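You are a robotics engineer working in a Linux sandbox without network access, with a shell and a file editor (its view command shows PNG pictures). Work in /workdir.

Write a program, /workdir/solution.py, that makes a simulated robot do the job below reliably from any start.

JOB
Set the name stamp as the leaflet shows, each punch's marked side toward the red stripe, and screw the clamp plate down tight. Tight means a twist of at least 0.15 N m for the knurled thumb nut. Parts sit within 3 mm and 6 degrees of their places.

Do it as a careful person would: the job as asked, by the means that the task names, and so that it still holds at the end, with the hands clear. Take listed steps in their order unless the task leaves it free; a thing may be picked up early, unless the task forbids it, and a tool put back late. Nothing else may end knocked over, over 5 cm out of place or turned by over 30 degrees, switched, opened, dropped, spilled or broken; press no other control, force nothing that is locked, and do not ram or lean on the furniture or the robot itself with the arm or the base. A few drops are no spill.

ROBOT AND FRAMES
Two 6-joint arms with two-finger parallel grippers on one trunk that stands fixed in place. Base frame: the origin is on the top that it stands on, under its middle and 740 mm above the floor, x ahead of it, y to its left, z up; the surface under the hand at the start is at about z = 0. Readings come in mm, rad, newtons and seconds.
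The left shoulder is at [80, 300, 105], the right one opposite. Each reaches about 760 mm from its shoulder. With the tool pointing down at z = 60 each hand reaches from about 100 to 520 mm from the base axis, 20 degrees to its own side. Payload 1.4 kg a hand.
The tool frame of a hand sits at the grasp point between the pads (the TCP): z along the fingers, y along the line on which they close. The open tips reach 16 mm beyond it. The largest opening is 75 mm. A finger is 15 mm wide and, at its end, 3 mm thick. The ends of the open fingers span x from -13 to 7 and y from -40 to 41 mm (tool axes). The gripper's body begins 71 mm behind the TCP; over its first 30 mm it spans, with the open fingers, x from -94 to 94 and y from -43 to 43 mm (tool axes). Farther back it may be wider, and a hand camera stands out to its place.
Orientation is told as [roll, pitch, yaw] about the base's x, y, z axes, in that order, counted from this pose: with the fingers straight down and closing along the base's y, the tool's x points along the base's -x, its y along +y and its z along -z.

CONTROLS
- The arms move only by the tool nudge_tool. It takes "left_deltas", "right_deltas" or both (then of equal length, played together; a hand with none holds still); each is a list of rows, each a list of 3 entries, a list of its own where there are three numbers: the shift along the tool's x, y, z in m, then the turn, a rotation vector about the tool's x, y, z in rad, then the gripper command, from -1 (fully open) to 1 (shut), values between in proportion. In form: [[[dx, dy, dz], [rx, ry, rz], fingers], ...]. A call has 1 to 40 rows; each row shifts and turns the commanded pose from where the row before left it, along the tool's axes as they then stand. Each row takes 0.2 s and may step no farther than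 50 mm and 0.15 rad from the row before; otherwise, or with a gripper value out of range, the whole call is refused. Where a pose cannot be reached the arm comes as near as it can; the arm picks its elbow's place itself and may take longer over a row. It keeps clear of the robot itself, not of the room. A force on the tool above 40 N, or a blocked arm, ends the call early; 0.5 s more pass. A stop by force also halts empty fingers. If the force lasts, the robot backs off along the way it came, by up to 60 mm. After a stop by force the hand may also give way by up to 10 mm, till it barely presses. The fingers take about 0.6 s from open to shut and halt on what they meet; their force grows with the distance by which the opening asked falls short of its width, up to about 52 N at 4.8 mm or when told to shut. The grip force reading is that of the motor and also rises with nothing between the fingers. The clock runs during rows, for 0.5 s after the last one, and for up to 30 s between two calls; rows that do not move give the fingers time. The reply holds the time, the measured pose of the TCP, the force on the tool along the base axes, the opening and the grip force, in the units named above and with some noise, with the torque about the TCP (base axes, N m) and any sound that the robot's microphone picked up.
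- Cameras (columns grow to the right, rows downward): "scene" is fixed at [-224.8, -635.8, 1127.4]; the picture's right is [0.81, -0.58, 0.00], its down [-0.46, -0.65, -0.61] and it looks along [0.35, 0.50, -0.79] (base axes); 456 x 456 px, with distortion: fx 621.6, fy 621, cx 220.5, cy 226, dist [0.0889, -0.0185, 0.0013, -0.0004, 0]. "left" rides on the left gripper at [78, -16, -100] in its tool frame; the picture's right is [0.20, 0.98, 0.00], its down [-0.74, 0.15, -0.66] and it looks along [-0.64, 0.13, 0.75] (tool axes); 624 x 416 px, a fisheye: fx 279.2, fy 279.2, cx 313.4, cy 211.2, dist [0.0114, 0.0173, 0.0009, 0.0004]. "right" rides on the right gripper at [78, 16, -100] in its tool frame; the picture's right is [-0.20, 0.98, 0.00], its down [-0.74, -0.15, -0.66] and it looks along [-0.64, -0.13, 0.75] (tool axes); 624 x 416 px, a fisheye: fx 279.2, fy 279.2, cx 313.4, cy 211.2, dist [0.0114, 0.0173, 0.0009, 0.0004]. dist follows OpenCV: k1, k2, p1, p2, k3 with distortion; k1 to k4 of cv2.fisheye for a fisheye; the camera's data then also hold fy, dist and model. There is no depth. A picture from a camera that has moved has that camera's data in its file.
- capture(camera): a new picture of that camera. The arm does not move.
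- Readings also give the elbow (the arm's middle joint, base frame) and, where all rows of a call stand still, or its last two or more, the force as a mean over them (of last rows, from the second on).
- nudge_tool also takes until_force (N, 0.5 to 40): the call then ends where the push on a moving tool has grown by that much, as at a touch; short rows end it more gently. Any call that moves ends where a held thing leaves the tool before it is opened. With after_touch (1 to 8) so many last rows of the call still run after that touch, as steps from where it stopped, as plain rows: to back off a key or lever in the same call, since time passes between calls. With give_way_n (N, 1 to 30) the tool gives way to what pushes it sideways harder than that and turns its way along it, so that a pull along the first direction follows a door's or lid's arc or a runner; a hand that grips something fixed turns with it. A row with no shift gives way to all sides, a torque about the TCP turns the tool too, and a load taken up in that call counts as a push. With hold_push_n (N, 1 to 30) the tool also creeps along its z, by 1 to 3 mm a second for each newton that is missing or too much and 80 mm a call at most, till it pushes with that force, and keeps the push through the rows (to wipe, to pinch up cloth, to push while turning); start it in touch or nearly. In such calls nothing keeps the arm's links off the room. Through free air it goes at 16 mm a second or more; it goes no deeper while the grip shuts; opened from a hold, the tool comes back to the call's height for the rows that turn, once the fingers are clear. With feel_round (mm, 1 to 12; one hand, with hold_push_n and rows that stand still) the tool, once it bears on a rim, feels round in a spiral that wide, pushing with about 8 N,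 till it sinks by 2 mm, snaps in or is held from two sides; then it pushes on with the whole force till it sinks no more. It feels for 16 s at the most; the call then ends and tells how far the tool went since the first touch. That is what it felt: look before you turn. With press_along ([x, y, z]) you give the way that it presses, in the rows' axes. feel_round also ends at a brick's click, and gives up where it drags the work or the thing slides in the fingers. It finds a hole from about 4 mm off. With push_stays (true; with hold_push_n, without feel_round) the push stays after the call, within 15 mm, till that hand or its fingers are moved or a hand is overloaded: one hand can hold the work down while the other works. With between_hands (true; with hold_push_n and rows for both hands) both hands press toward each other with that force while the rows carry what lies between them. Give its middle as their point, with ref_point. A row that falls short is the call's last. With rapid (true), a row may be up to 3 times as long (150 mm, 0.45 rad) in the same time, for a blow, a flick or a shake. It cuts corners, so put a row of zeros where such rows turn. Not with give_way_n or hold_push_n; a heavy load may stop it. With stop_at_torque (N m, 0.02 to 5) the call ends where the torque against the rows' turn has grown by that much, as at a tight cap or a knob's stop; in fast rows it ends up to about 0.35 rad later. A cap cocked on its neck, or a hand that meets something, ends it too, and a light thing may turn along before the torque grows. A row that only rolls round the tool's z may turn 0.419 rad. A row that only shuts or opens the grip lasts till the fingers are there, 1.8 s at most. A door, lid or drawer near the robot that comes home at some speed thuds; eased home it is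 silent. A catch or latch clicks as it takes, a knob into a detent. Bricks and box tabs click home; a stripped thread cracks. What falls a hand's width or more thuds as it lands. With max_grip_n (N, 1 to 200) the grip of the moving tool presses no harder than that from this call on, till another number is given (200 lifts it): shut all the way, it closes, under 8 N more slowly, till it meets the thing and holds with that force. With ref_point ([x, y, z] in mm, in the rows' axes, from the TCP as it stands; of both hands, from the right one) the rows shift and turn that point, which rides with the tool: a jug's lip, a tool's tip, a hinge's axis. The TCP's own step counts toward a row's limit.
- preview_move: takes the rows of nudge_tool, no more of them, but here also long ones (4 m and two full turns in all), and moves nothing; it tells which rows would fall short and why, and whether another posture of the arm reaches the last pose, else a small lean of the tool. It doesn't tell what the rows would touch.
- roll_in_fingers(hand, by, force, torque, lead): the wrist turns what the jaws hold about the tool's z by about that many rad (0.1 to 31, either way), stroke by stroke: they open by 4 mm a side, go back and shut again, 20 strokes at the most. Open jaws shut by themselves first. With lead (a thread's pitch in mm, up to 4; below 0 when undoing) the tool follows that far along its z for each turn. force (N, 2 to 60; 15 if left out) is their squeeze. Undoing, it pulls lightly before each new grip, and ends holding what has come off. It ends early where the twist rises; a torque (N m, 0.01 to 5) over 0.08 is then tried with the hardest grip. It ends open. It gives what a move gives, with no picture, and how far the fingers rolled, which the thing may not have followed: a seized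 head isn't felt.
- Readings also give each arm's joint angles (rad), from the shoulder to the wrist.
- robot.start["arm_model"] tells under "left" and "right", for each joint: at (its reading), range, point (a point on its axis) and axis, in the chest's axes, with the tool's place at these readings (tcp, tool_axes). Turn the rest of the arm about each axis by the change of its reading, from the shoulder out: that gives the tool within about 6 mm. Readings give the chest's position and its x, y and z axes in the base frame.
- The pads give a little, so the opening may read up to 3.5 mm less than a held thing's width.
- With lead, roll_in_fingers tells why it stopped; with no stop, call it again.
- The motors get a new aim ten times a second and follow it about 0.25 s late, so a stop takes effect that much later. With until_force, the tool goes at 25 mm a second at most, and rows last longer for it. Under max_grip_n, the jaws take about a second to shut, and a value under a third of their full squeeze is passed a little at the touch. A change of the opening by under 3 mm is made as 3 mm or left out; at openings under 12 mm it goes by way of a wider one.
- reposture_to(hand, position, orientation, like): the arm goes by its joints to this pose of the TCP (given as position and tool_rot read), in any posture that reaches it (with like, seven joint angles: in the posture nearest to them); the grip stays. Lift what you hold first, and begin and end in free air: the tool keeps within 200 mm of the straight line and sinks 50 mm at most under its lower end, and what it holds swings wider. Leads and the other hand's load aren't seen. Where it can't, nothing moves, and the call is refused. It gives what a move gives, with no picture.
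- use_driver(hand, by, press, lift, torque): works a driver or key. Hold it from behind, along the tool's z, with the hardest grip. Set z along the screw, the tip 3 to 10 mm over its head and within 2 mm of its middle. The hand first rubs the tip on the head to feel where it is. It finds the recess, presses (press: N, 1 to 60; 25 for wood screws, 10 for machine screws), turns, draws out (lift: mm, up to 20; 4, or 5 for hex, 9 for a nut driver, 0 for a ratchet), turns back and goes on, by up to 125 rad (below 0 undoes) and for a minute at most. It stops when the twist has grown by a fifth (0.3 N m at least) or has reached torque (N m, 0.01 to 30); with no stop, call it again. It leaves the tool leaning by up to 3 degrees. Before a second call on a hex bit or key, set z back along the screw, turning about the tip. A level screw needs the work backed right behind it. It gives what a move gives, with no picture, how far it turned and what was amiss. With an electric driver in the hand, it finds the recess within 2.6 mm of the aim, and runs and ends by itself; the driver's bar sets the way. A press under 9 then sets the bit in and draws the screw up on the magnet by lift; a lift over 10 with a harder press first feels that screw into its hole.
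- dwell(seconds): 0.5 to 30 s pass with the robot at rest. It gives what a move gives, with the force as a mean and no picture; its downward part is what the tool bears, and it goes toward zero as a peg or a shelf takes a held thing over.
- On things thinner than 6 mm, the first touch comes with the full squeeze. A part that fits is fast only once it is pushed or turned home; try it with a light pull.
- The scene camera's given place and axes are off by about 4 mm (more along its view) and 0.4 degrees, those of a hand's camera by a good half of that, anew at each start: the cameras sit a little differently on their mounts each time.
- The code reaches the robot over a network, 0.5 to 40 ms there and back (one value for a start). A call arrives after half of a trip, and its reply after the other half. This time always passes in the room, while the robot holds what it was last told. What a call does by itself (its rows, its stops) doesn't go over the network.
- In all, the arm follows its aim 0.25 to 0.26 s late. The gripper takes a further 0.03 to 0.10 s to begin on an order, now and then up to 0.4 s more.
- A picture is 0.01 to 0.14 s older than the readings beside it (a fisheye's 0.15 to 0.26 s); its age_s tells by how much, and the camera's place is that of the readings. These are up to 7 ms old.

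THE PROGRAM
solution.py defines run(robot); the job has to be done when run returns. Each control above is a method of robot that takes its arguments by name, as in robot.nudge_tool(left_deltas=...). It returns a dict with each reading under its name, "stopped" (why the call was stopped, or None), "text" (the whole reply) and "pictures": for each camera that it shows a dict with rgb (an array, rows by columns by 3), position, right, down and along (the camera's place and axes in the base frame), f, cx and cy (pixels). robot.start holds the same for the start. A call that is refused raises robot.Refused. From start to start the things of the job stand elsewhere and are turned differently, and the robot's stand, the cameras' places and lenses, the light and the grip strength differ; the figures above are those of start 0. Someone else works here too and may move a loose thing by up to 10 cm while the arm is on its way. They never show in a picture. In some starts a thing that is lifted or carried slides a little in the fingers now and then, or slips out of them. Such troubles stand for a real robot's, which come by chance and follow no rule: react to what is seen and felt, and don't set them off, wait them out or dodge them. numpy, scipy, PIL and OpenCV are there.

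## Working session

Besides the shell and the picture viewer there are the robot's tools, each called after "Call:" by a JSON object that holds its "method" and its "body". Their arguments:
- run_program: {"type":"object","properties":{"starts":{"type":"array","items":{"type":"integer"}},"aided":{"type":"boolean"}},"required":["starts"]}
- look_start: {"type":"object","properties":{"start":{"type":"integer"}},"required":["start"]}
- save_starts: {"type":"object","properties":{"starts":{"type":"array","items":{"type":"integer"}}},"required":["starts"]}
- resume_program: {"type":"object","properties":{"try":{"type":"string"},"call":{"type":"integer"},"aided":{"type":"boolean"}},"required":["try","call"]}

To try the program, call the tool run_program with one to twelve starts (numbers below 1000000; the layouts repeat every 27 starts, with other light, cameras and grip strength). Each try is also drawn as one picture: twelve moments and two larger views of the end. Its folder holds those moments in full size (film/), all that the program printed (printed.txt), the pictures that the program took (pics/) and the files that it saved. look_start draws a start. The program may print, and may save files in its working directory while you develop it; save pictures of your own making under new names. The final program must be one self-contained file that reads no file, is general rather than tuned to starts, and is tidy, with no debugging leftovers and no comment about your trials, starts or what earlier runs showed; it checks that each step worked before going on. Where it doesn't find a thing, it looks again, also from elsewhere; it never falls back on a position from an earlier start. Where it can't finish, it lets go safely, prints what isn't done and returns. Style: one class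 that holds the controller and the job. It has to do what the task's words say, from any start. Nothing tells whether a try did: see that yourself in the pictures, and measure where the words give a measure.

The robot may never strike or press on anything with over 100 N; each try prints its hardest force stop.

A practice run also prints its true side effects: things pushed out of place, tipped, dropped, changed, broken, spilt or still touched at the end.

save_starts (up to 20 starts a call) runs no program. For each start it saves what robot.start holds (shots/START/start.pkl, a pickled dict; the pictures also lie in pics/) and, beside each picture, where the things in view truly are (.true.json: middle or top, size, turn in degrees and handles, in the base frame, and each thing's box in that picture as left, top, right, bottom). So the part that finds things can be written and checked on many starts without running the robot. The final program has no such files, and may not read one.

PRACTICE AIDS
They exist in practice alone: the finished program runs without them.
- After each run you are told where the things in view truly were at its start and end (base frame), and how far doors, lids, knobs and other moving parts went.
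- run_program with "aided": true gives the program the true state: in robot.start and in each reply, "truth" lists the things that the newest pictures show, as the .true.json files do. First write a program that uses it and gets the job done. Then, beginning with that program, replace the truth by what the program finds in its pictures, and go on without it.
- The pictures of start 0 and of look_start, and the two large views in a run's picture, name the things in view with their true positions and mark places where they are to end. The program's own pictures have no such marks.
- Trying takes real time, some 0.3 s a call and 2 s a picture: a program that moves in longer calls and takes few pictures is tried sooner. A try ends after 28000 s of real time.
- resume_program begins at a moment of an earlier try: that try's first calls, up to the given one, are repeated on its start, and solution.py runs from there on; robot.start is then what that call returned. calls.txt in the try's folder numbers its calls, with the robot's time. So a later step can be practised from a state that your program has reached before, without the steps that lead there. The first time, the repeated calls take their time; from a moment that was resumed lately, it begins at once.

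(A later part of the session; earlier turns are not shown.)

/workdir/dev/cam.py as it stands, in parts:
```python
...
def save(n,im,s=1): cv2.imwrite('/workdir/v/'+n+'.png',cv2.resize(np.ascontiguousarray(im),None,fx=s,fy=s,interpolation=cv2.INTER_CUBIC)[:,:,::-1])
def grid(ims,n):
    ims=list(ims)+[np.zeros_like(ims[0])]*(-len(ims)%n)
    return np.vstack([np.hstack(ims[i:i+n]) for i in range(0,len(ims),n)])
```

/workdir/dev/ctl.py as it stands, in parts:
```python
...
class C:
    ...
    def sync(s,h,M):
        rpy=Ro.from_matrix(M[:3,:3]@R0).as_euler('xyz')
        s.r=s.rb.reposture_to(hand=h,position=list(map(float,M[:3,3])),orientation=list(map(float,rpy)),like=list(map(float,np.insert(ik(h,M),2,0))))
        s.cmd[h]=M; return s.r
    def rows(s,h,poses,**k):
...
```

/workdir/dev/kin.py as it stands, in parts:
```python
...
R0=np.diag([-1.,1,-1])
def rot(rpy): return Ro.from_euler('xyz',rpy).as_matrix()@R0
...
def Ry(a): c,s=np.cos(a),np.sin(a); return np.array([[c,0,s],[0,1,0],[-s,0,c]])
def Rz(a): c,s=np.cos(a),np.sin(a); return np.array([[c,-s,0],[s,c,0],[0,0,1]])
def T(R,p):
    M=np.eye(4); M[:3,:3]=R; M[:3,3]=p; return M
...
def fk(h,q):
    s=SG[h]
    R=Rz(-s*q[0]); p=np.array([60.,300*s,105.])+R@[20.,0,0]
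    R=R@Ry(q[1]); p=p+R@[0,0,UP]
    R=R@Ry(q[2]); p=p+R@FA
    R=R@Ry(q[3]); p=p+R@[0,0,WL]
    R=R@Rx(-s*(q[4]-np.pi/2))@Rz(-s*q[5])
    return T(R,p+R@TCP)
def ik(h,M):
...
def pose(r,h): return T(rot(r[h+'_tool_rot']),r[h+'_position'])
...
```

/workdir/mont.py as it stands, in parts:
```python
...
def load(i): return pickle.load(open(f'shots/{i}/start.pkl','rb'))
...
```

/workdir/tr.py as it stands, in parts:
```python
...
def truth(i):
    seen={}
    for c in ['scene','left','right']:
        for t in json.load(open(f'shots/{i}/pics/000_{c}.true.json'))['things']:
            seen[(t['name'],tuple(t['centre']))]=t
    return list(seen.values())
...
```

```bash
cd /workdir; cat dev/ba.py; cat dev/pf.py; cat dev/err2.py; cat solution.py; cat tr.py
```

```text
import sys; sys.path.insert(0,'/workdir/dev')
from cam import *
from scipy.optimize import least_squares
from scipy.ndimage import map_coordinates, gaussian_filter1d
import json
# frame: origin at plate centre on table
G0=dict(mx0=-74.4,mx1=244.6,my=369.5,mz=9,hc=115,hx=31.2,hy=128.2,hz=27.5,ax=15,pitch=19,px=9.15,py=7.6,cx=28.25,cy=127.25,sx=15,sw=6.75,sl=75.1,ss=46.6)
PZ=25.4
def segs(g):
    S=[]
    def rect(kind,x0,x1,y0,y1,z,sign,cut=0):
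        S.extend([(kind,(x0,y0+cut,z),(x0,y1-cut,z),(sign,0,0)),(kind,(x1,y0+cut,z),(x1,y1-cut,z),(-sign,0,0)),(kind,(x0+cut,y0,z),(x1-cut,y0,z),(0,sign,0)),(kind,(x0+cut,y1,z),(x1-cut,y1,z),(0,-sign,0))])
    rect(0,g['mx0'],g['mx1'],-g['my'],g['my'],g['mz'],1,4)
    rect(1,g['hc']-g['hx'],g['hc']+g['hx'],-g['hy'],g['hy'],g['hz'],1,2)
    rect(2,-g['cx'],g['cx'],-g['cy'],g['cy'],PZ,1,5)
    rect(3,g['sx']-g['sw'],g['sx']+g['sw'],-g['sl'],g['sl'],PZ,-1,2)
    rect(3,-g['sx']-g['sw'],-g['sx']+g['sw'],-g['ss'],g['ss'],PZ,-1,2)
    for sx,n in ((1,8),(-1,5)):
        for i in range(n):
            x=g['hc']+sx*g['ax']; y=(i-(n-1)/2)*g['pitch']
            rect(4,x-g['px'],x+g['px'],y-g['py'],y+g['py'],g['hz'],-1,2.5)
    return S
NS=[max(3,int(np.linalg.norm(np.subtract(b,a))/(8 if k==0 else 4))) for k,a,b,n in segs(G0)]
def samples(g):
    K,X,Tn,N=[],[],[],[]
    for (k,a,b,n),m in zip(segs(g),NS):
        a,b=np.array(a,float),np.array(b,float)
        X.append(a+np.linspace(0,1,m)[:,None]*(b-a)); K+=[k]*m; Tn+=[(b-a)/np.linalg.norm(b-a)]*m; N+=[n]*m
    return np.array(K),np.vstack(X),np.array(Tn),np.array(N,float)
def gmask(P):
    A=np.array([p['rgb'].mean(2) for p in P]); m=np.percentile(A,90,axis=0)<105
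    m&=np.percentile(np.array([np.ptp(cv2.blur(p['rgb'],(3,3)),axis=2) for p in P]),90,axis=0)<15
    return cv2.dilate(m.astype(np.uint8),np.ones((9,9)))>0
def feats(p):
    a=cv2.GaussianBlur(p['rgb'].astype(np.float32),(0,0),.6); r,g,b=a.transpose(2,0,1)
    return dict(G=(g-r)/(g+r+20)*200,L=(r+b)/2)
def delta(M,d): return M@T(Ro.from_rotvec(d[3:]).as_matrix(),d[:3])
def measure(p,F,mask,M,smp,W,kinds):
    K,X,Tn,N=smp; X=X.copy(); c=M[:3,3]
    out=((c-X)*N).sum(1)<0
    X[(K==0)&out,2]=0
    u=proj(p,M,X); t=proj(p,M,X+Tn*.5)-u; t/=np.linalg.norm(t,axis=1)[:,None]+1e-9; n=t[:,::-1]*[1,-1]
    n*=np.sign(((proj(p,M,X+N*.5)-u)*n).sum(1))[:,None]
    wall=-((proj(p,M,X-[0,0,5])-u)*n).sum(1)
    ok=np.isin(K,kinds)&(u[:,0]>3)&(u[:,0]<620)&(u[:,1]>3)&(u[:,1]<412)&(((X-c)@M[:3,2])>0)
    ok&=(K!=4)|((wall>2)&(np.linalg.norm(X-c,axis=1)<200))
    ok[ok]&=~mask[u[ok,1].astype(int),u[ok,0].astype(int)]
    i=np.nonzero(ok)[0]; s=np.arange(-W-1,W+1.01,.5)
    pts=u[i,None]+s[None,:,None]*n[i,None]; co=[pts[...,1],pts[...,0]]
    pr=np.where((K[i]==0)[:,None],map_coordinates(F['G'],co,order=1,mode='nearest'),map_coordinates(F['L'],co,order=1,mode='nearest'))
    d=gaussian_filter1d(pr,1.5,axis=1,order=1)*2
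    d*=1-map_coordinates(mask.astype(np.float32),co,order=0,cval=1)
    j=d[:,2:-2].argmax(1)+2; r=np.arange(len(i)); a,b,cc=d[r,j-1],d[r,j],d[r,j+1]
    off=s[j]+.5*np.clip((a-cc)/(2*(a-2*b+cc)-1e-9),-1,1)
    good=(b>6)&(b>=a)&(b>=cc)
    i=i[good]
    return i,(K[i]==0)&out[i],u[i]+off[good,None]*n[i],n[i],ok.sum()
def resid(p,M,smp,m):
    i,low,u,n,_=m; X=smp[1][i].copy(); X[low,2]=0
    return ((proj(p,M,X)-u)*n).sum(1)
def fit(p,F,mask,M,smp,sched=((30,(0,2)),(20,(0,2)),(14,(0,1,2)),(7,(0,1,2)),(3,(0,1,2,3,4)),(2,(0,1,2,3,4)))):
    M0=M
    for W,kinds in sched:
        m=measure(p,F,mask,M,smp,W,kinds)
        d0=np.linalg.inv(M0)@M; d0=np.r_[d0[:3,3],Ro.from_matrix(d0[:3,:3]).as_rotvec()]
        pw=np.r_[[1/20]*3,[1/.1]*3]**2*max(1,W/5)**2
        for sc in (W/2,W/3,W/5,W/6):
            r=resid(p,delta(M0,d0),smp,m); w=1/(1+(r/max(.4,sc))**2)
            J=np.array([(resid(p,delta(M0,d0+e*1e-4),smp,m)-r)/1e-4 for e in np.eye(6)]).T
            d0=d0-np.linalg.solve(J.T*w@J+np.diag(pw),J.T*w@r+pw*d0)
        M=delta(M0,d0)
    return M,m
def draw(p,M,smp,m=None,s=2):
    im=cv2.resize(p['rgb'],None,fx=s,fy=s,interpolation=cv2.INTER_CUBIC)
    for u in proj(p,M,smp[1]):
        if abs(u).max()<2000: cv2.circle(im,tuple(np.round((u+.5)*s-.5).astype(int)),1,(255,0,255),-1)
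    return im
if __name__=='__main__':
    D=[]
    for run in ['007_start0','007_start14','007_start25']:
        P=pics('runs/'+run); pl=[t for t in P[0][3] if t['name']=='clamp plate'][0]['centre']
        for h in SG:
            Q=[x for x in P if x[0]==h]; mask=gmask([x[1] for x in Q])
            for _,p,last,_ in Q:
                M=campose(p); M[:2,3]-=pl[:2]
                D.append(dict(run=run,h=h,p=p,F=feats(p),mask=mask,M0=M,M=M,last=last,pl=pl))
    g=dict(G0)
    for it in range(3):
        smp=samples(g)
        for d in D:
            d['M'],d['m']=fit(d['p'],d['F'],d['mask'],d['M'] if it and d['q']>.6 else d['M0'],smp)
            d['q']=(abs(resid(d['p'],d['M'],smp,d['m']))<1).sum()/max(30,d['m'][4])
        E=[d for d in D if d['q']>(.45 if it==0 else .6) and len(d['m'][0])>200]; keys=[k for k in g if k not in('cy',)]
        for gn in range(3):
            smp=samples(g); dS=[samples({**g,k:g[k]+.01}) for k in keys]
            H=np.eye(len(keys))*1e-3; b=np.zeros(len(keys)); st=[]
            for d in E:
                r=resid(d['p'],d['M'],smp,d['m']); w=1/(1+(r/.5)**2)
                Jg=np.array([(resid(d['p'],d['M'],s_,d['m'])-r)/.01 for s_ in dS]).T
                Jp=np.array([(resid(d['p'],delta(d['M'],e*1e-4),smp,d['m'])-r)/1e-4 for e in np.eye(6)]).T
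                A=np.linalg.inv(Jp.T*w@Jp); B=Jg.T*w@Jp
                H+=Jg.T*w@Jg-B@A@B.T; b+=Jg.T*w@r-B@A@(Jp.T*w@r); st.append((A,B,Jp.T*w@r))
            x=-np.linalg.solve(H,b)
            for k,v in zip(keys,x): g[k]+=v
            for d,(A,B,c) in zip(E,st): d['M']=delta(d['M'],-A@(c+B.T@x))
        print(len(E),len(D),np.median([d['q'] for d in D]),{k:round(float(v),2) for k,v in g.items()})
    smp=samples(g)
    save('a',grid([draw(d['p'],d['M'],smp) for d in (D[1],D[9],D[50],D[100])],2),.75)
    for d in D: del d['F']
    pickle.dump((g,D),open('dev/ba.pkl','wb'))
import sys; sys.path.insert(0,'/workdir/dev')
from pv import *
CORN=np.array([[x,y,z] for x in(-1,1) for y in(-1,1) for z in(0,1)],float)
FACES=[((0,1,3,2),(-1,0,0)),((4,6,7,5),(1,0,0)),((0,4,5,1),(0,-1,0)),((2,3,7,6),(0,1,0)),((0,2,6,4),(0,0,-1)),((1,5,7,3),(0,0,1))]
def cover(poly,px,sig):
    e=np.roll(poly,-1,0)-poly; n=e[:,::-1]*[-1,1]; n/=np.linalg.norm(n,axis=1)[:,None]+1e-9
    n*=np.sign(((poly.mean(0)-poly)*n).sum())
    d=(px@n.T-(poly*n).sum(1)).min(1)
    return 1/(1+np.exp(np.clip(-d*1.7/sig,-30,30)))
def layers(p,M,P,px,g,sig=.8):
    c=(np.linalg.inv(P)@M)[:3,3]; out=[np.ones(len(px))]
    for hw,hd,z0,z1 in((g[0],g[1],0,g[2]),(g[5],g[3],g[2],g[4])):
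        V=CORN*[hw,hd,z1-z0]+[0,0,z0]; u=proj(p,M,V@P[:3,:3].T+P[:3,3])
        a=cover(u[cv2.convexHull(u.astype(np.float32),returnPoints=False)[:,0]],px,sig)
        F=np.array([cover(u[list(f)],px,sig)+1e-9 for f,n in FACES if (c-V[f[0]])@n>0])
        out=[o*(1-a) for o in out]+list(F/F.sum(0)*a)
    return np.array(out).T
def plane(p,M,P,px,axis,val):
    r=rays(p,px)@(P[:3,:3].T@M[:3,:3]).T; c=(np.linalg.inv(P)@M)[:3,3]
    return c+r*((val-c[axis])/r[:,axis])[:,None]
def rays(p,px):
    x=(px-[p['cx'],p['cy']])/[p['f'],p['fy']]; r=np.linalg.norm(x,axis=-1)+1e-9; th=r.copy(); d=p['dist']
    for _ in range(8): t2=th*th; th=r/(1+t2*(d[0]+t2*(d[1]+t2*(d[2]+t2*d[3]))))
    return np.concatenate([x*(np.sin(th)/r)[...,None],np.cos(th)[...,None]],-1)
def PP(v,z): return T(Rz(v[2]/10),[v[0],v[1],z])
if __name__=='__main__':
    obs=[]; g=np.array([7.5,9,12,6,30,7.5])
    for run in ['007_start0','007_start14','007_start25']:
        TT=things(run)
        for t in TT:
            if 'punch' not in t['name'] or t['tilt']: continue
            c=np.array(t['centre'])
            for d in D:
                if d['run']!=run or np.linalg.norm(c-d['Mt'][:3,3])>230 or view(d,c)[1]>.01: continue
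                p,M=d['p'],d['Mt']; z=9.2 if c[2]>20 else 0; v=np.r_[c[:2],np.radians(t['yaw'])*10]
                u=proj(p,M,c); px=np.mgrid[-40:41,-40:41].reshape(2,-1).T+u.round(); px=px[(px>=0).all(1)&(px<[624,416]).all(1)]
                px=px[layers(p,M,PP(v,z),px,g,2.)[:,0]<.97]; I=p['rgb'][px[:,1].astype(int),px[:,0].astype(int)].astype(float)
                a=plane(p,M,PP(v,z),px,2,30.5); b=plane(p,M,PP(v,z),px,1,-6)
                keep=~((abs(a[:,0])<7.5)&(abs(a[:,1])<7.5))&~((abs(b[:,0])<6.5)&(abs(b[:,2]-21)<7)&((np.linalg.inv(PP(v,z))@M)[1,3]<-6))
                obs.append(dict(d=d,t=t,px=px[keep],I=I[keep],v=v,z=z,run=run))
    def res(o,v,g):
        L=layers(o['d']['p'],o['d']['Mt'],PP(v,o['z']),o['px'],g); 
        return (o['I']-L@np.linalg.solve(L.T@L+np.eye(L.shape[1])*.05,L.T@o['I'])).ravel()
    for it in range(4):
        H=np.eye(6)*1e-3;b=np.zeros(6)
        for o in obs:
            r=res(o,o['v'],g); J=np.array([(res(o,o['v']+e*.05,g)-r)/.05 for e in np.eye(3)]).T; w=1/(1+(r/8)**2); o['rms']=r.std()
            A=np.linalg.inv(J.T*w@J); dv=-A@(J.T*w@r)
            if it>1 and o['rms']<6:
                K=np.array([(res(o,o['v'],g+e*.05)-r)/.05 for e in np.eye(6)]).T; B=K.T*w@J
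                H+=K.T*w@K-B@A@B.T; b+=K.T*w@r+B@dv
            o['v']=o['v']+np.clip(dv,-1,1)
        g=g-np.linalg.solve(H,b); print(len(obs),np.median([o['rms'] for o in obs]).round(2),g.round(2))
    e=np.array([o['v']-np.r_[o['t']['centre'][:2],np.radians(o['t']['yaw'])*10] for o in obs if o['rms']<6]); print(np.median(e,0),np.median(abs(e),0))
    tex={}
    s=np.arange(-10,10.01,.125)
    for o in obs:
        if o['rms']>14: continue
        P=PP(o['v'],o['z']); p,M=o['d']['p'],o['d']['Mt']; c=(np.linalg.inv(P)@M)[:3,3]; c=c-[0,0,30]; dist=np.linalg.norm(c)
        for k,X,w in(('top',np.stack(np.broadcast_arrays(s[None],-s[:,None],30.6),-1),c[2]/dist),('side',np.stack(np.broadcast_arrays(s[None],-6.,21-s[:,None]),-1),-c[1]/dist)):
            if w<.4: continue
            uv=proj(p,M,X@P[:3,:3].T+P[:3,3]).astype(np.float32); im=cv2.remap(p['rgb'].astype(np.float32).mean(2),uv[...,0],uv[...,1],cv2.INTER_CUBIC)
            q=im[35:-35,35:-35]; im=(im-q.min())/np.ptp(q); w=(w/dist*150)**4
            a=tex.setdefault((o['run'],tuple(o['t']['centre'])),{}).setdefault(k,[0,0]); a[0]=a[0]+w*im; a[1]+=w
    pickle.dump(tex,open('dev/tex.pkl','wb'))
    O=[]
    for i,(key,t) in enumerate(tex.items()):
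        im=np.vstack([t[k][0]/t[k][1] if k in t else np.zeros((161,161)) for k in('top','side')]); im=np.dstack([np.clip(im*255,0,255).astype(np.uint8)]*3)
        cv2.putText(im,str(i),(2,14),0,.5,(255,255,0)); O.append(im)
    save('a',grid(O,11),.9)
import sys; sys.path.insert(0,'/workdir/dev')
from cam import *
from scipy.optimize import least_squares
np.set_printoptions(precision=1,suppress=True,linewidth=220)
g,D=pickle.load(open('dev/ba.pkl','rb'))
def vec(M): return np.r_[M[:3,3],Ro.from_matrix(M[:3,:3]).as_rotvec()]
def mat(v): return T(Ro.from_rotvec(v[3:]).as_matrix(),v[:3])
U=np.array([1,1,1,1e-3,1e-3,1e-3])
def grav(h,q):
    e=np.eye(6)*1e-4; f=lambda q: (fk(h,q)@[-44,0,-110,1])[2]
    return np.array([(f(q+d)-f(q))/1e-4 for d in e])/300
for run in ['007_start0','007_start14','007_start25']:
  log=pickle.load(open('runs/'+run+'/log.pkl','rb'))
  cm={(x[1],x[3]['clock']):x[2] for x in log if x[0]=='mv'}
  for h in SG:
    E=[d for d in D if d['run']==run and d['h']==h and d['q']>.8 and len(d['m'][0])>200]
    Cm=mat(np.mean([vec(np.linalg.inv(pose(d['last'],h))@campose(d['p'])) for d in E],0))
    for d in E:
        d['q_']=ik(h,campose(d['p'])@np.linalg.inv(Cm)); d['Mt']=d['M'].copy(); d['Mt'][:2,3]+=d['pl'][:2]
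        d['sg']=np.tanh((cm[h,d['last']['clock']]-d['q_'])/.004); d['gr']=grav(h,d['q_'])
    B0=T(np.eye(3),[60,300*SG[h],0])
    for name,use in [('dq+cam',[0,1]),('+base',[0,1,2]),('+base+grav',[0,1,2,3]),('+base+play',[0,1,2,4]),('+base+gain',[0,1,2,5]),('all',[0,1,2,3,4,5])]:
        def f(x):
            P=np.zeros((6,6)); P[use]=x.reshape(-1,6); out=[]
            for d in E:
                q=d['q_']+(P[0]+P[3]*d['gr']+P[4]*d['sg']+P[5]*(d['q_']-[.6,.3,1.5,1.2,1.57,0]))*1e-3
                M=B0@mat(P[2]*U)@np.linalg.inv(B0)@fk(h,q)@mat(P[1]*U)
                out.append(vec(np.linalg.inv(M)@d['Mt']@np.linalg.inv(Cm))*[1,1,1,200,200,200])
            return np.r_[np.ravel(out),x/40]
        r=least_squares(f,np.zeros(6*len(use)),method='lm'); res=r.fun[:6*len(E)].reshape(-1,6)
        print(run[4:],h,name,'rms',np.round(res.std(0),2).tolist(), r.x.reshape(-1,6).round(0).astype(int).tolist() if name in('+base','all') else '')
import sys; sys.path.insert(0,'/workdir/dev')
from ctl import *
def run(robot):
    c=C(robot)
    for h in SG: c.sync(h,T(rot([0,0,0]),[340,SG[h]*290,130]))
    for gap in (75,50,25,12,0):
        for h in SG:
            c.g[h]=1-2*gap/75; r=c.rows(h,[c.cmd[h]]*4); c.cap(h); print(gap,r[h+'_finger_gap'],end='; ')
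    c.g['left']=-1; c.g['right']=-1
    c.goq('left',ik('left',T(Rz(-np.pi/2)@Ry(-.6)@R0,[300,140,190])),hold=2)
    for yaw in (0,45,90,135,-45,-80):
        c.go('right',[280,-170,150],[0,0,yaw],hold=2); c.cap('left'); c.cap('scene')
    c.save()
import json
def truth(i):
    seen={}
    for c in ['scene','left','right']:
        for t in json.load(open(f'shots/{i}/pics/000_{c}.true.json'))['things']:
            seen[(t['name'],tuple(t['centre']))]=t
    return list(seen.values())
if __name__=='__main__':
  import collections
  for i in range(27):
    T=truth(i)
    print(i,dict(collections.Counter(t['name'] for t in T)))
    for t in T:
        if 'punch' not in t['name'] or t['tilt']!=0: print('    ',t['name'],t['centre'],t['size'],t['yaw'],t['tilt'],t['foot_top_z'], {k:v for k,v in t.items() if k not in ('name','centre','size','yaw','tilt','foot_top_z','box')} or '')
```

View /workdir/start0/pics/000_scene.png

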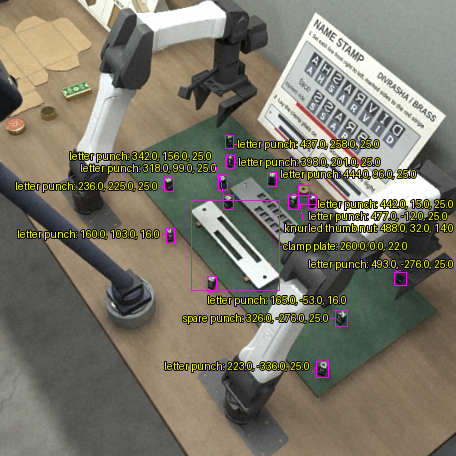

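```bash
cd /workdir; cat dev/pv.py; cat mont.py; python3 -c "
import json
from tr import *
for t in truth(14): print(t)
import pickle
s=pickle.load(open('shots/14/start.pkl','rb')); print(s.keys()); print({k:v for k,v in s['pictures']['scene'].items() if k!='rgb'})
"; ls v
```

```text
import sys; sys.path.insert(0,'/workdir/dev')
from cam import *
g,D=pickle.load(open('dev/ba.pkl','rb'))
D=[d for d in D if d['q']>.8 and len(d['m'][0])>200]
for d in D: d['Mt']=d['M'].copy(); d['Mt'][:2,3]+=d['pl'][:2]
def things(run):
    S={}
    for x in pics('runs/'+run):
        for t in x[3] or []: S[t['name'],tuple(t['centre'])]=t
    return list(S.values())
def view(d,c,half=24,n=240):
    M=d['Mt']; v=c-M[:3,3]; v/=np.linalg.norm(v); r=np.cross(v,[0,0,1]); r/=np.linalg.norm(r); dn=np.cross(v,r)
    s=np.linspace(-half,half,n); X=c+s[None,:,None]*r+s[:,None,None]*dn; uv=proj(d['p'],M,X).astype(np.float32)
    im=cv2.remap(d['p']['rgb'],uv[...,0],uv[...,1],cv2.INTER_CUBIC)
    hid=cv2.remap(d['mask'].astype(np.uint8),uv[...,0],uv[...,1],cv2.INTER_NEAREST,borderValue=1).mean()
    return (255*(im/255.)**.6).astype(np.uint8),hid
if __name__=='__main__':
    O=[];L=[]
    for run in ['007_start0','007_start14','007_start25']:
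        for t in things(run):
            if 'punch' not in t['name']: continue
            c=np.array(t['centre'])
            for d in D:
                if d['run']!=run: continue
                dist=np.linalg.norm(c-d['Mt'][:3,3])
                if dist>260: continue
                im,hid=view(d,c)
                if hid<.03: (L if t['tilt'] else O).append((dist,im))
    O.sort(key=lambda a:a[0]); L.sort(key=lambda a:a[0]); print(len(O),len(L),O[0][0],O[27][0])
    save('a',grid([o[1] for o in O[:28]+L[:7]],7))
import pickle, numpy as np, cv2, sys
def load(i): return pickle.load(open(f'shots/{i}/start.pkl','rb'))
if __name__=='__main__':
    for g in range(3):
        ims=[load(i)['pictures']['scene']['rgb'] for i in range(g*9,g*9+9)]
        print([i.shape for i in ims])
        M=np.vstack([np.hstack(ims[r*3:r*3+3]) for r in range(3)])
        cv2.imwrite(f'v/scene{g}.png',M[:,:,::-1])
    im=load(0)['pictures']['scene']['rgb']
    cv2.imwrite('v/s0big.png',cv2.resize(im,None,fx=3,fy=3,interpolation=cv2.INTER_CUBIC)[:,:,::-1])
{'name': 'letter punch', 'centre': [102.0, -179.0, 8.0], 'size': [15.0, 18.0, 31.0], 'yaw': 69.0, 'tilt': 90, 'foot_top_z': [0.0, 15.0]}
{'name': 'letter punch', 'centre': [375.0, 191.0, 25.0], 'size': [15.0, 18.0, 31.0], 'yaw': 150.0, 'tilt': 0, 'foot_top_z': [9.0, 40.0]}
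{'name': 'letter punch', 'centre': [93.0, 130.0, 8.0], 'size': [15.0, 18.0, 31.0], 'yaw': -134.0, 'tilt': 90, 'foot_top_z': [0.0, 15.0]}
{'name': 'letter punch', 'centre': [376.0, 233.0, 25.0], 'size': [15.0, 18.0, 31.0], 'yaw': -172.0, 'tilt': 0, 'foot_top_z': [9.0, 40.0]}
{'name': 'letter punch', 'centre': [169.0, -242.0, 25.0], 'size': [15.0, 18.0, 31.0], 'yaw': -65.0, 'tilt': 0, 'foot_top_z': [9.0, 40.0]}
{'name': 'letter punch', 'centre': [391.0, 74.0, 25.0], 'size': [15.0, 18.0, 31.0], 'yaw': -170.0, 'tilt': 0, 'foot_top_z': [9.0, 40.0]}
{'name': 'letter punch', 'centre': [361.0, -343.0, 25.0], 'size': [15.0, 18.0, 31.0], 'yaw': 134.0, 'tilt': 0, 'foot_top_z': [9.0, 40.0], 'box': [221, 66, 257, 105]}
{'name': 'letter punch', 'centre': [269.0, 315.0, 25.0], 'size': [15.0, 18.0, 31.0], 'yaw': 81.0, 'tilt': 0, 'foot_top_z': [9.0, 40.0]}
{'name': 'letter punch', 'centre': [265.0, 30.0, 25.0], 'size': [15.0, 18.0, 31.0], 'yaw': 116.0, 'tilt': 0, 'foot_top_z': [9.0, 40.0]}
{'name': 'letter punch', 'centre': [105.0, 191.0, 8.0], 'size': [15.0, 18.0, 31.0], 'yaw': 76.0, 'tilt': 100, 'foot_top_z': [-3.0, 20.0]}
{'name': 'letter punch', 'centre': [418.0, 209.0, 25.0], 'size': [15.0, 18.0, 31.0], 'yaw': 16.0, 'tilt': 0, 'foot_top_z': [9.0, 40.0]}
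{'name': 'letter punch', 'centre': [101.0, -105.0, 8.0], 'size': [15.0, 18.0, 31.0], 'yaw': -91.0, 'tilt': 100, 'foot_top_z': [-3.0, 20.0]}
{'name': 'letter punch', 'centre': [427.0, -126.0, 25.0], 'size': [15.0, 18.0, 31.0], 'yaw': 115.0, 'tilt': 0, 'foot_top_z': [9.0, 40.0], 'box': [492, 104, 529, 143]}
{'name': 'clamp plate', 'centre': [210.0, 0.0, 22.0], 'size': [254.0, 56.0, 6.0], 'yaw': -90.0, 'tilt': 0, 'foot_top_z': [19.0, 25.0]}
{'name': 'knurled thumb nut', 'centre': [442.0, 140.0, 14.0], 'size': [26.0, 26.0, 10.0], 'yaw': 154.0, 'tilt': 0, 'foot_top_z': [9.0, 20.0]}
{'name': 'knurled thumb nut', 'centre': [429.0, -200.0, 14.0], 'size': [26.0, 26.0, 10.0], 'yaw': 86.0, 'tilt': 0, 'foot_top_z': [9.0, 20.0], 'box': [414, 112, 448, 147]}
dict_keys(['stopped', 'text', 'clock', 'left_position', 'left_tool_rot', 'left_contact_force', 'left_wrist_torque', 'left_finger_gap', 'left_gripper_force', 'left_joint angles', 'left_elbow', 'right_position', 'right_tool_rot', 'right_contact_force', 'right_wrist_torque', 'right_finger_gap', 'right_gripper_force', 'right_joint angles', 'right_elbow', 'chest position', 'chest axes', 'pictures', 'arm_model'])
{'position': array([-186.7, -388.1,  870.8]), 'right': array([ 0.6167, -0.7872,  0.    ]), 'down': array([-0.6398, -0.5013, -0.5825]), 'along': array([ 0.4586,  0.3593, -0.8128]), 'f': 489.0, 'cx': 220.5, 'cy': 226.0, 'fy': 488.5, 'dist': array([ 0.0889, -0.0185,  0.0013, -0.0004,  0.    ]), 'model': 'radial', 'age_s': 0.126}
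a.png
b.png
s0big.png
scene0.png
scene1.png
scene2.png
```

```bash
cd /workdir; cat > dev/t1.py <<'E'
import sys; sys.path.insert(0,'/workdir/dev')
from pv import *
E=[d for d in D if d['run']=='007_start14']
print(len(E))
for i,d in enumerate(E): 
    if i%6==0: print(i,d['h'],np.round(d['last'][d['h']+'_position']),np.round(np.degrees(d['last'][d['h']+'_tool_rot'])))
save('a',grid([E[i]['p']['rgb'] for i in (0,12,30,48)],2))
E
python3 dev/t1.py
```

```text
61
0 left [267. 192. 110.] [-4. 20. 21.]
6 left [288. 205. 114.] [ -1.  -2. -47.]
12 left [167.  96. 101.] [   5.    7. -149.]
18 left [201.  41. 106.] [  8. -18. -24.]
24 left [199.  78.  99.] [-8. -1. 43.]
30 right [214. -86.  81.] [ 8. 14.  5.]
36 right [318. -81. 120.] [ -2.   3. -48.]
42 right [184. -87. 121.] [ -4. -25. -25.]
48 right [179. -18.  92.] [-6. -7. 83.]
54 right [242. -41.  96.] [ -3.  14. 151.]
60 right [292.  52. 141.] [-10.  -3. 150.]
```

View /workdir/v/a.png

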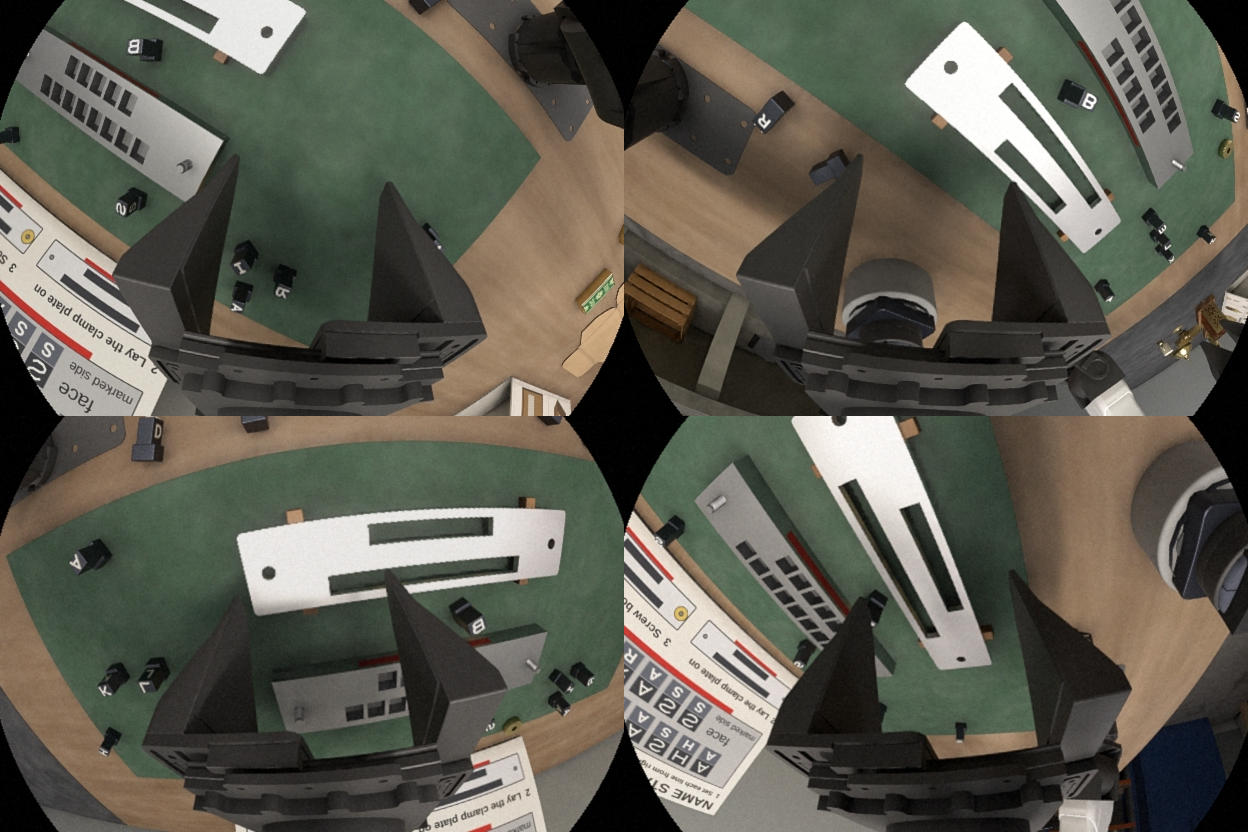

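```bash
cd /workdir; cat > solution.py <<'E'
import sys; sys.path.insert(0,'/workdir/dev')
from ctl import *
np.set_printoptions(precision=1,suppress=True,linewidth=200)
D=np.array([7,22,16,14,15,15])*1e-3
def run(robot):
    c=C(robot); h='left'; rng=np.random.default_rng(1)
    c.sync('right',T(rot([0,0,-.6]),[280,-470,150]))
    R=Rz(-np.pi/2)@R0@Ry(-.26)
    print(np.degrees(Ro.from_matrix(R@R0).as_euler('xyz')), R[:,0],R[:,2])
    M0=T(R,[340,0,100]); c.sync(h,M0)
    def send(Q): 
        c.rows(h,[fk(h,q) for q in Q]); return ik(h,pose(c.r,h))
    q=ik(h,pose(c.r,h)); out=[]
    for mode in ['ff','dith1','dith2']:
      for k in range(8):
        M=T(R,M0[:3,3]+rng.uniform(-15,15,3)); qt=ik(h,M); s=np.sign(qt-q)
        path=[q+(qt-q)*a+D*s for a in (0,.3,.6,.8,.93,1)]
        if mode=='dith1': path+=[qt-D*s*a*(-1)**i for i,a in enumerate(np.linspace(1.6,.5,12))]+[qt]
        if mode=='dith2': path+=[qt-D*s*a*(-1)**i for i,a in enumerate(np.linspace(1.3,.6,8)) for _ in (0,1)]+[qt]
        q1=send(path); e1=pose(c.r,h)[:3,3]-M[:3,3]; dq=qt-q
        q=send([path[-1]]*3); out.append((mode,dq,q1-qt,q-qt))
        print(mode,'dq',dq*1e3,'err',(q1-qt)*1e3,e1,'creep',(q-q1)*1e3)
E
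```

```text
(no output)
```

Call:
{"method": "run_program", "body": {"starts": [0], "aided": true}}

```text
start 0: the program ran to its end; ended at 119 s after 50 calls; force stops 0; side effects: none; picture: runs/009_start0/film.png
truly, at the start (base frame, mm): letter punch middle [223.0, -336.0, 25.0], turned -54.0 degrees; letter punch middle [398.0, 201.0, 25.0], turned -53.0 degrees; letter punch middle [160.0, 103.0, 16.0], turned -21.0 degrees; letter punch middle [318.0, 99.0, 25.0], turned 90.0 degrees; letter punch middle [342.0, 156.0, 25.0], turned 174.0 degrees; letter punch middle [493.0, -276.0, 25.0], turned 100.0 degrees; letter punch middle [437.0, 258.0, 25.0], turned -17.0 degrees; letter punch middle [444.0, 96.0, 25.0], turned 41.0 degrees; letter punch middle [236.0, 225.0, 25.0], turned 177.0 degrees; letter punch middle [477.0, -12.0, 25.0], turned -133.0 degrees; letter punch middle [165.0, -53.0, 16.0], turned -60.0 degrees; letter punch middle [442.0, 15.0, 25.0], turned -61.0 degrees; clamp plate middle [260.0, 0.0, 22.0], turned -90.0 degrees; knurled thumb nut middle [488.0, 32.0, 14.0], turned 168.0 degrees; knurled thumb nut middle [467.0, -143.0, 14.0], turned 55.0 degrees; spare punch middle [326.0, -276.0, 25.0], turned -85.0 degrees
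truly, at the end (base frame, mm): letter punch middle [223.0, -336.0, 25.0], turned -54.0 degrees; letter punch middle [398.0, 201.0, 25.0], turned -53.0 degrees; letter punch middle [160.0, 103.0, 16.0], turned -21.0 degrees; letter punch middle [318.0, 99.0, 25.0], turned 90.0 degrees; letter punch middle [342.0, 156.0, 25.0], turned 174.0 degrees; letter punch middle [493.0, -276.0, 25.0], turned 100.0 degrees; letter punch middle [437.0, 258.0, 25.0], turned -17.0 degrees; letter punch middle [444.0, 96.0, 25.0], turned 41.0 degrees; letter punch middle [236.0, 225.0, 25.0], turned 177.0 degrees; letter punch middle [477.0, -12.0, 25.0], turned -133.0 degrees; letter punch middle [165.0, -53.0, 16.0], turned -60.0 degrees; letter punch middle [442.0, 15.0, 25.0], turned -61.0 degrees; clamp plate middle [260.0, 0.0, 22.0], turned -90.0 degrees; knurled thumb nut middle [488.0, 32.0, 14.0], turned 168.0 degrees; knurled thumb nut middle [467.0, -143.0, 14.0], turned 55.0 degrees; stamp holder middle [375.0, 0.0, 26.0], turned -90.0 degrees
39.9  10.7  16.9  -4.3   4.4] err [-1.2  3.3  5.2  5.7  0.6  3.1] [-1.4  2.3 -2.7] creep [ 0.4 -0.6  0.9 -0.4  0.1  0.4]
ff dq [-14.3 -15.  -15.3  18.9  -3.6 -18.5] err [ 3.4  5.3  5.9  1.6  3.9 -3.9] [-1.5  0.7 -3.6] creep [-0.3  0.1 -1.3  1.3 -0.1 -0.3]
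dith1 dq [-51.2  33.5 -10.9 -27.  -12.9 -43.8] err [ 5.2 -1.6 -1.2  5.5  4.4  4.3] [-1.9 -0.2  0.9] creep [ 0.5 -0.2  0.3  0.2 -0.3 -1.5]
dith1 dq [ 58.4  -5.9 -37.9  29.6   8.1  61.1] err [-2.7  7.3 -2.5  6.9  0.4 -2.8] [ 0.3  1.6 -2.3] creep [ 0.2  0.3 -0.5  0.1  0.   0.2]
dith1 dq [ -8.2  15.7   8.8 -34.4  -2.5  -8. ] err [ 2.7 -3.   9.3  1.6  1.7 -0.9] [-2.3  1.3 -1.3] creep [ 0.2  0.4 -0.9  0.6  0.   0.2]
dith1 dq [-41.  -17.4 -13.4  29.5  -9.  -37.4] err [ 6.1 11.6  6.4 -2.4  4.1  3. ] [-2.  -0.7 -6.2] creep [-0.3  0.  -0.5  0.5 -0.1 -0.3]
dith1 dq [ 38.3 -74.3 141.7 -90.8   4.4  41.3] err [-0.6  6.9  5.2  0.1  1.4 -0.9] [-0.5  1.3 -4. ] creep [ 0.2 -0.3  0.4 -0.2  0.   0.2]
dith1 dq [ -6.5 -13.8 -42.   44.9  -2.8  -6.2] err [ 0.9  2.3 16.5 -4.8  2.3  4.1] [-2.   2.1 -5.2] creep [ 0.   0.  -0.4  0.4  0.   0. ]
dith1 dq [ -10.8   82.9 -141.2   45.9   -4.2  -14. ] err [  4.7 -12.7  23.8  -8.4   2.9   1. ] [-3.4  1.5 -1.2] creep [ 0.4  1.3 -2.5  2.6  1.4  0.1]
dith1 dq [-13.  -21.6  38.6 -19.9  -5.9  -9. ] err [ 3.5  1.8 10.7 -4.5  4.6 -1.1] [-1.4  0.6 -3.5] creep [0. 0. 0. 0. 0. 0.]
dith2 dq [  0.5 -63.4  87.8 -33.2  -3.8   5.1] err [  2.6  -4.3  23.2 -10.6   4.4   1.9] [-2.3  2.  -4.4] creep [ 0.2  0.3 -0.4  0.1  0.   0.2]
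dith2 dq [  -5.7  123.9 -215.8   84.2   -5.    -5. ] err [  1.4 -10.5  18.8  -6.5   1.   -2.1] [-2.   1.7 -0.7] creep [ 0.2  0.4 -1.   0.6  0.   0.2]
dith2 dq [ 35.5 -35.1  45.3 -18.4   6.2  38.8] err [-0.2 -4.7 20.  -6.4  2.   2. ] [-1.7  2.6 -3.4] creep [ 0.2  0.3 -0.5  0.1  0.   0.2]
dith2 dq [-75.2 -10.2  47.2 -32.8 -16.4 -77.2] err [ 2.8 -0.3 18.8 -8.2  1.  -3.2] [-2.3  1.1 -4.8] creep [ 0.2  0.3 -0.8  0.5  0.   0.2]
dith2 dq [ 71.3  27.7 -79.5  28.5  13.1  77.1] err [-1.2 -5.3 16.9 -9.4  2.   0.2] [-0.4  1.8 -2.3] creep [-0.1 -0.5  0.4 -0.6 -0.7  0. ]
dith2 dq [-63.4 -31.8  81.7 -40.1 -13.8 -64.8] err [  3.3  -2.4  17.8 -10.    1.7  -2.8] [-2.   0.6 -3.7] creep [ 0.6  1.4 -2.2  2.1  1.5  0.3]
dith2 dq [ 33.2 -26.2 -37.5  50.4   3.9  39.5] err [ 1.7 -4.9 17.  -7.4  2.3  5.5] [-2.   1.4 -2.6] creep [ 0.2 -0.3  0.4 -0.2  0.   0.2]
dith2 dq [ -17.4  120.3 -153.    30.7   -5.3  -21.1] err [  4.8 -13.7  30.2 -14.5   2.3   1.2] [-3.5  1.3 -2.3] creep [-0.2  0.3 -0.5  0.2 -0.  -0.2]
```

```bash
cd /workdir; head -9 runs/009_start0/printed.txt; for r in 005 006; do echo == $r; wc -l runs/${r}_start0/printed.txt; head -70 runs/${r}_start0/printed.txt | cut -c1-150; done
```

```text
[  0.  -14.9 -90. ] [-0.   1.  -0.3] [ 0.  -0.3 -1. ]
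ff dq [-36.  -20.1  81.1 -68.6 -15.  -78. ] err [-0.1  9.8 -7.6  6.4 -1.7 -1.8] [ 0.  -0.3 -1.8] creep [-0.8 -1.1  1.6 -1.7 -1.7 -1.5]
ff dq [  10.4   90.  -175.5   76.2    5.2   12.9] err [-1.7  0.5  5.8 -1.9  2.7 -0.6] [ 0.2  1.4 -1.7] creep [-0.1  1.6 -3.   4.6 -0.5  1.3]
ff dq [  3.2 -22.3  13.3   1.1  -1.9   0.8] err [-0.9  7.8  3.5  4.4 -2.1  4.9] [-1.5  1.4 -4.1] creep [ 0.2 -0.3  0.5 -0.2  0.   0.2]
ff dq [  26.6 -112.4  152.8  -60.6    7.    20.7] err [-4.5 13.6 -8.4  4.4 -0.2  0.6] [ 1.9  0.5 -2.9] creep [ 0.3  0.6 -1.3  0.6  0.1  0.3]
ff dq [-14.4   9.4   3.3 -19.1  -3.4 -19.4] err [ 2.   2.2  4.   0.3 -1.  -1.4] [-1.4  0.1 -1.9] creep [-0.4  0.   0.4 -0.3 -0.1 -0.4]
ff dq [  24.2   69.3 -122.3   41.9    6.1   27.5] err [-1.6  6.4 -1.3  6.   1.   0.2] [-0.2  1.5 -2.3] creep [ 1.7  0.2 -0.7  0.3  4.7  2.7]
ff dq [  7.3 -39.9  10.7  16.9  -4.3   4.4] err [-1.2  3.3  5.2  5.7  0.6  3.1] [-1.4  2.3 -2.7] creep [ 0.4 -0.6  0.9 -0.4  0.1  0.4]
ff dq [-14.3 -15.  -15.3  18.9  -3.6 -18.5] err [ 3.4  5.3  5.9  1.6  3.9 -3.9] [-1.5  0.7 -3.6] creep [-0.3  0.1 -1.3  1.3 -0.1 -0.3]
== 005
85 runs/005_start0/printed.txt
/workdir/runs/005_start0 ['.link', 'solution.py', 'printed.txt', 'pics'] 2
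cpu 0.47047035800000003
go left [380. 250. 130.] [0, 0, 0] -> [386.3, 248.3, 124.5] [-1.   0.  -1.1] [5.8, -0.6, 2.1] [0.133, 0.396, 0.0, 1.351, 1.393, 1.553, 0.113] 1.4 None
clock: 1.4
left_position: [386.3, 248.3, 124.5]
left_tool_rot: [-0.018, 0.0, -0.019]
left_contact_force: [5.8, -0.6, 2.1]
left_wrist_torque: [-0.03, -0.07, -0.07]
left_finger_gap: 75.1
left_gripper_force: 0.0
left_joint angles: [0.133, 0.396, 0.0, 1.351, 1.393, 1.553, 0.113]
left_elbow: [180.9, 284.1, 349.0]
right_position: [398.7, -293.7, 121.3]
right_tool_rot: [0.012, 0.017, -0.005]
right_contact_force: [0.1, -0.9, -0.7]
right_wrist_torque: [0.0, 0.02, 0.02]
right_finger_gap: 75.1
right_gripper_force: 0.1
right_joint angles: [0.01, 0.452, 0.0, 1.286, 1.421, 1.559, 0.016]
right_elbow: [194.9, -299.1, 343.0]
left joints allow a turn about the tool's z of: [2.269, -1.92]
chest position: [-0.2, -0.0, 105.1]
chest axes: [[1.0, 0.0, 0.0], [0.0, 1.0, 0.0], [0.0, 0.0, 1.0]]
dict_keys(['stopped', 'text', 'clock', 'left_position', 'left_tool_rot', 'left_contact_force', 'left_wrist_torque', 'left_finger_gap', 'left_gripper_f
cap 0.92 ['stopped', 'text', 'taken', 'truth', 'pictures', 'last']
taken
go left [370. 100. 130.] [0, 0, 0] -> [369.9, 100.6, 131.8] [-1.1 -0.7 -1.1] [-7.5, 3.9, -3.9] [0.51, 0.527, 0.0, 1.126, 1.468, 1.56, 0.49] 3.2 None [
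cap 0.9 ['stopped', 'text', 'taken', 'truth', 'pictures', 'last']
go left [370.   0. 130.] [0, 0, 0] -> [373.3, 61.6, 130.1] [-1.6 -1.7 -0.6] [-7.7, 5.4, -6.0] [0.586, 0.618, 0.0, 0.988, 1.496, 1.564, 0.574] 4.3 None
cap 0.98 ['stopped', 'text', 'taken', 'truth', 'pictures', 'last']
go left [370.   0.  80.] [0, 0, 0] -> [364.6, 67.5, 78.1] [ 0.6  1.7 -0.4] [5.4, -2.4, 1.8] [0.586, 0.625, 0.0, 1.196, 1.353, 1.564, 0.579] 5.3 None [
cap 1.12 ['stopped', 'text', 'taken', 'truth', 'pictures', 'last']
go left [370.   0.  80.] [0, 0, -45] -> [367.0, 66.0, 81.2] [ -0.4  -0.7 -42.4] [-6.6, 6.0, -2.4] [0.658, 0.627, 0.0, 1.173, 1.33, 1.564, -0.082] 7.0 
cap 0.96 ['stopped', 'text', 'taken', 'truth', 'pictures', 'last']
go left [370.   0.  80.] [0, 0, -90] -> [368.5, 66.4, 70.5] [ -1.4   0.8 -87. ] [7.3, -6.3, 0.9] [0.726, 0.611, 0.0, 1.244, 1.312, 1.564, -0.792] 8.8 
cap 1.05 ['stopped', 'text', 'taken', 'truth', 'pictures', 'last']
go left [370.   0. 130.] [0, 0, -90] -> [373.2, 62.1, 119.3] [  0.2  -0.7 -88.7] [-1.5, 2.9, -2.8] [0.728, 0.606, 0.0, 1.054, 1.471, 1.564, -0.82] 9.8
cap 1.15 ['stopped', 'text', 'taken', 'truth', 'pictures', 'last']
go left [370.  60.  70.] [0, 0, -90] -> [361.5, 124.0, 60.7] [ -2.7   1.5 -88.9] [5.4, -5.6, -0.5] [0.627, 0.464, 0.0, 1.513, 1.216, 1.564, -0.925] 11
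cap 1.0 ['stopped', 'text', 'taken', 'truth', 'pictures', 'last']
go left [370. -60.  70.] [0, 0, -90] -> [373.2, -0.3, 72.2] [  1.4  -2.1 -91.3] [-6.3, 6.5, -2.8] [0.831, 0.763, 0.0, 0.979, 1.358, 1.564, -0.761] 12.
cap 1.05 ['stopped', 'text', 'taken', 'truth', 'pictures', 'last']
go left [ 370. -100.   70.] [0, 0, -90] -> [377.2, -42.2, 69.2] [  2.4  -3.5 -90.8] [-6.2, 8.3, -4.7] [0.881, 0.949, 0.0, 0.649, 1.468, 1.564, -0.702]
cap 0.95 ['stopped', 'text', 'taken', 'truth', 'pictures', 'last']
go left [370.   0. 100.] [0, 0, -130] -> [362.8, 67.8, 92.3] [  -1.    -0.2 -127.3] [3.9, -4.7, 3.1] [0.766, 0.457, 0.0, 1.391, 1.311, 1.564, -1.456] 
cap 1.51 ['stopped', 'text', 'taken', 'truth', 'pictures', 'last']
go left [370.   0. 100.] [0, 30, 0] -> [366.8, 63.2, 96.8] [  -4.6    3.2 -102.4] [-8.2, 6.5, -3.5] [0.757, 0.651, 0.0, 1.087, 1.501, 1.578, -1.026] 1
cap 1.12 ['stopped', 'text', 'taken', 'truth', 'pictures', 'last']
go left [260.   0. 100.] [0, 0, -90] -> [373.4, 127.0, 65.3] [   6.8   -7.  -147.1] [5.5, -3.6, 1.2] [0.539, 0.227, 0.0, 1.799, 1.061, 1.41, -2.016] 1
cap 1.66 ['stopped', 'text', 'taken', 'truth', 'pictures', 'last']
go left [260.   0. 100.] [0, 0, 0] -> [373.5, 125.6, 71.0] [ -5.6  -9.6 -61. ] [-6.0, 2.6, -2.2] [0.492, 0.407, 0.0, 1.534, 1.115, 1.398, -0.572] 21.6
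cap 1.04 ['stopped', 'text', 'taken', 'truth', 'pictures', 'last']
go left [260.   0. 100.] [0, 30, 0] -> [377.4, 121.8, 68.6] [ -6.7   8.4 -60.8] [-7.9, 5.6, -2.6] [0.555, 0.717, 0.0, 1.115, 1.494, 1.539, -0.499] 23.
cap 1.46 ['stopped', 'text', 'taken', 'truth', 'pictures', 'last']
go left [342. 156. 100.] [0, 0, 0] -> [526.0, 124.2, 80.2] [ -0.7 -16.2 -58.7] [-14.2, 3.9, -6.0] [0.353, 0.972, 0.0, 0.553, 1.4, 1.386, -0.654] 24.7 
cap 0.97 ['stopped', 'text', 'taken', 'truth', 'pictures', 'last']
go left [342. 156.  60.] [0, 0, 0] -> [494.8, 130.9, 40.6] [ -6.8  -9.4 -58. ] [8.6, -2.5, 6.3] [0.36, 0.963, 0.0, 0.733, 1.388, 1.377, -0.656] 25.7 N
cap 0.98 ['stopped', 'text', 'taken', 'truth', 'pictures', 'last']
go left [342. 156.  60.] [0, 0, -96] -> [487.6, 123.1, 33.2] [   8.2  -10.7 -139.2] [6.2, -2.2, 4.8] [0.394, 0.665, 0.0, 1.29, 1.141, 1.34, -2.018] 28
cap 1.24 ['stopped', 'text', 'taken', 'truth', 'pictures', 'last']
go left [318.  99.  60.] [0, 0, -90] -> [447.9, 102.6, 34.0] [   8.4   -8.  -136.7] [7.2, -3.2, 0.7] [0.497, 0.525, 0.0, 1.513, 1.005, 1.393, -1.869] 
cap 1.06 ['stopped', 'text', 'taken', 'truth', 'pictures', 'last']
go left [318.  99.  60.] [0, 0, 0] -> [440.2, 102.9, 42.1] [ -7.9  -9.4 -45.7] [-8.2, 3.9, -1.7] [0.442, 0.712, 0.0, 1.178, 1.147, 1.386, -0.358] 32.7
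cap 0.98 ['stopped', 'text', 'taken', 'truth', 'pictures', 'last']
go left [398. 201.  60.] [0, 0, -53] -> [549.6, 91.4, 70.4] [  4.8 -20.  -73. ] [-16.6, 6.4, 4.5] [0.398, 1.063, 0.0, 0.433, 1.354, 1.361, -0.831] 34.
cap 1.12 ['stopped', 'text', 'taken', 'truth', 'pictures', 'last']
go left [398. 201.  60.] [0, 0, 37] -> [553.4, 64.8, 70.0] [  1.8 -24.4 -62.2] [-17.4, 7.0, 14.0] [0.421, 1.166, 0.0, 0.239, 1.375, 1.339, -0.616] 35.
cap 0.92 ['stopped', 'text', 'taken', 'truth', 'pictures', 'last']
go left [398. 201. 100.] [0, 0, 0] -> [545.0, 72.0, 33.1] [ -0.9 -19.8 -63.7] [6.1, -1.7, -0.3] [0.417, 1.265, 0.0, 0.173, 1.443, 1.339, -0.667] 36.3 
cap 0.93 ['stopped', 'text', 'taken', 'truth', 'pictures', 'last']
== 006
19 runs/006_start0/printed.txt
clock: 0.8
left_position: [385.3, 280.5, 120.3]
left_tool_rot: [-0.016, 0.007, -0.007]
left_contact_force: [6.7, 0.5, 2.7]
left_wrist_torque: [-0.06, -0.05, -0.06]
left_finger_gap: 75.1
left_gripper_force: 0.0
left_joint angles: [0.047, 0.386, 0.0, 1.382, 1.381, 1.555, 0.04]
left_elbow: [178.9, 294.1, 350.0]
right_position: [398.7, -293.7, 121.3]
right_tool_rot: [0.012, 0.017, -0.005]
right_contact_force: [0.1, -0.9, -0.7]
right_wrist_torque: [0.0, 0.02, 0.02]
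right_finger_gap: 75.1
right_gripper_force: 0.1
right_joint angles: [0.01, 0.452, 0.0, 1.286, 1.421, 1.559, 0.016]
right_elbow: [194.9, -299.1, 343.0]
chest position: [-0.2, -0.0, 105.1]
chest axes: [[1.0, 0.0, 0.0], [0.0, 1.0, 0.0], [0.0, 0.0, 1.0]]
```

```bash
cd /workdir; cat > solution.py <<'E'
import sys; sys.path.insert(0,'/workdir/dev')
from ctl import *
np.set_printoptions(precision=1,suppress=True,linewidth=200)
def run(robot):
    c=C(robot); h='left'
    c.sync('right',T(rot([0,0,-.6]),[280,-470,150]))
    R=Rz(-np.pi/2)@R0@Ry(-.26)
    M0=T(R,[320,0,70]); c.sync(h,M0); q0=ik(h,M0); out=[]
    s=np.array([1,1,-1,1,1,1.])
    for a in np.r_[np.arange(0,41,2.),np.arange(38,-41,-2.)]:
        c.rows(h,[fk(h,q0+a*s*1e-3)]); q=ik(h,pose(c.r,h)); out.append((a,(q-q0)*s*1e3,c.r))
        print(a,(q-q0)*s*1e3,c.r[h+'_contact_force'],c.r[h+'_wrist_torque'],file=open('log.txt','a'))
    pickle.dump((q0,s,out),open('o.pkl','wb'))
E
```

```text
(no output)
```

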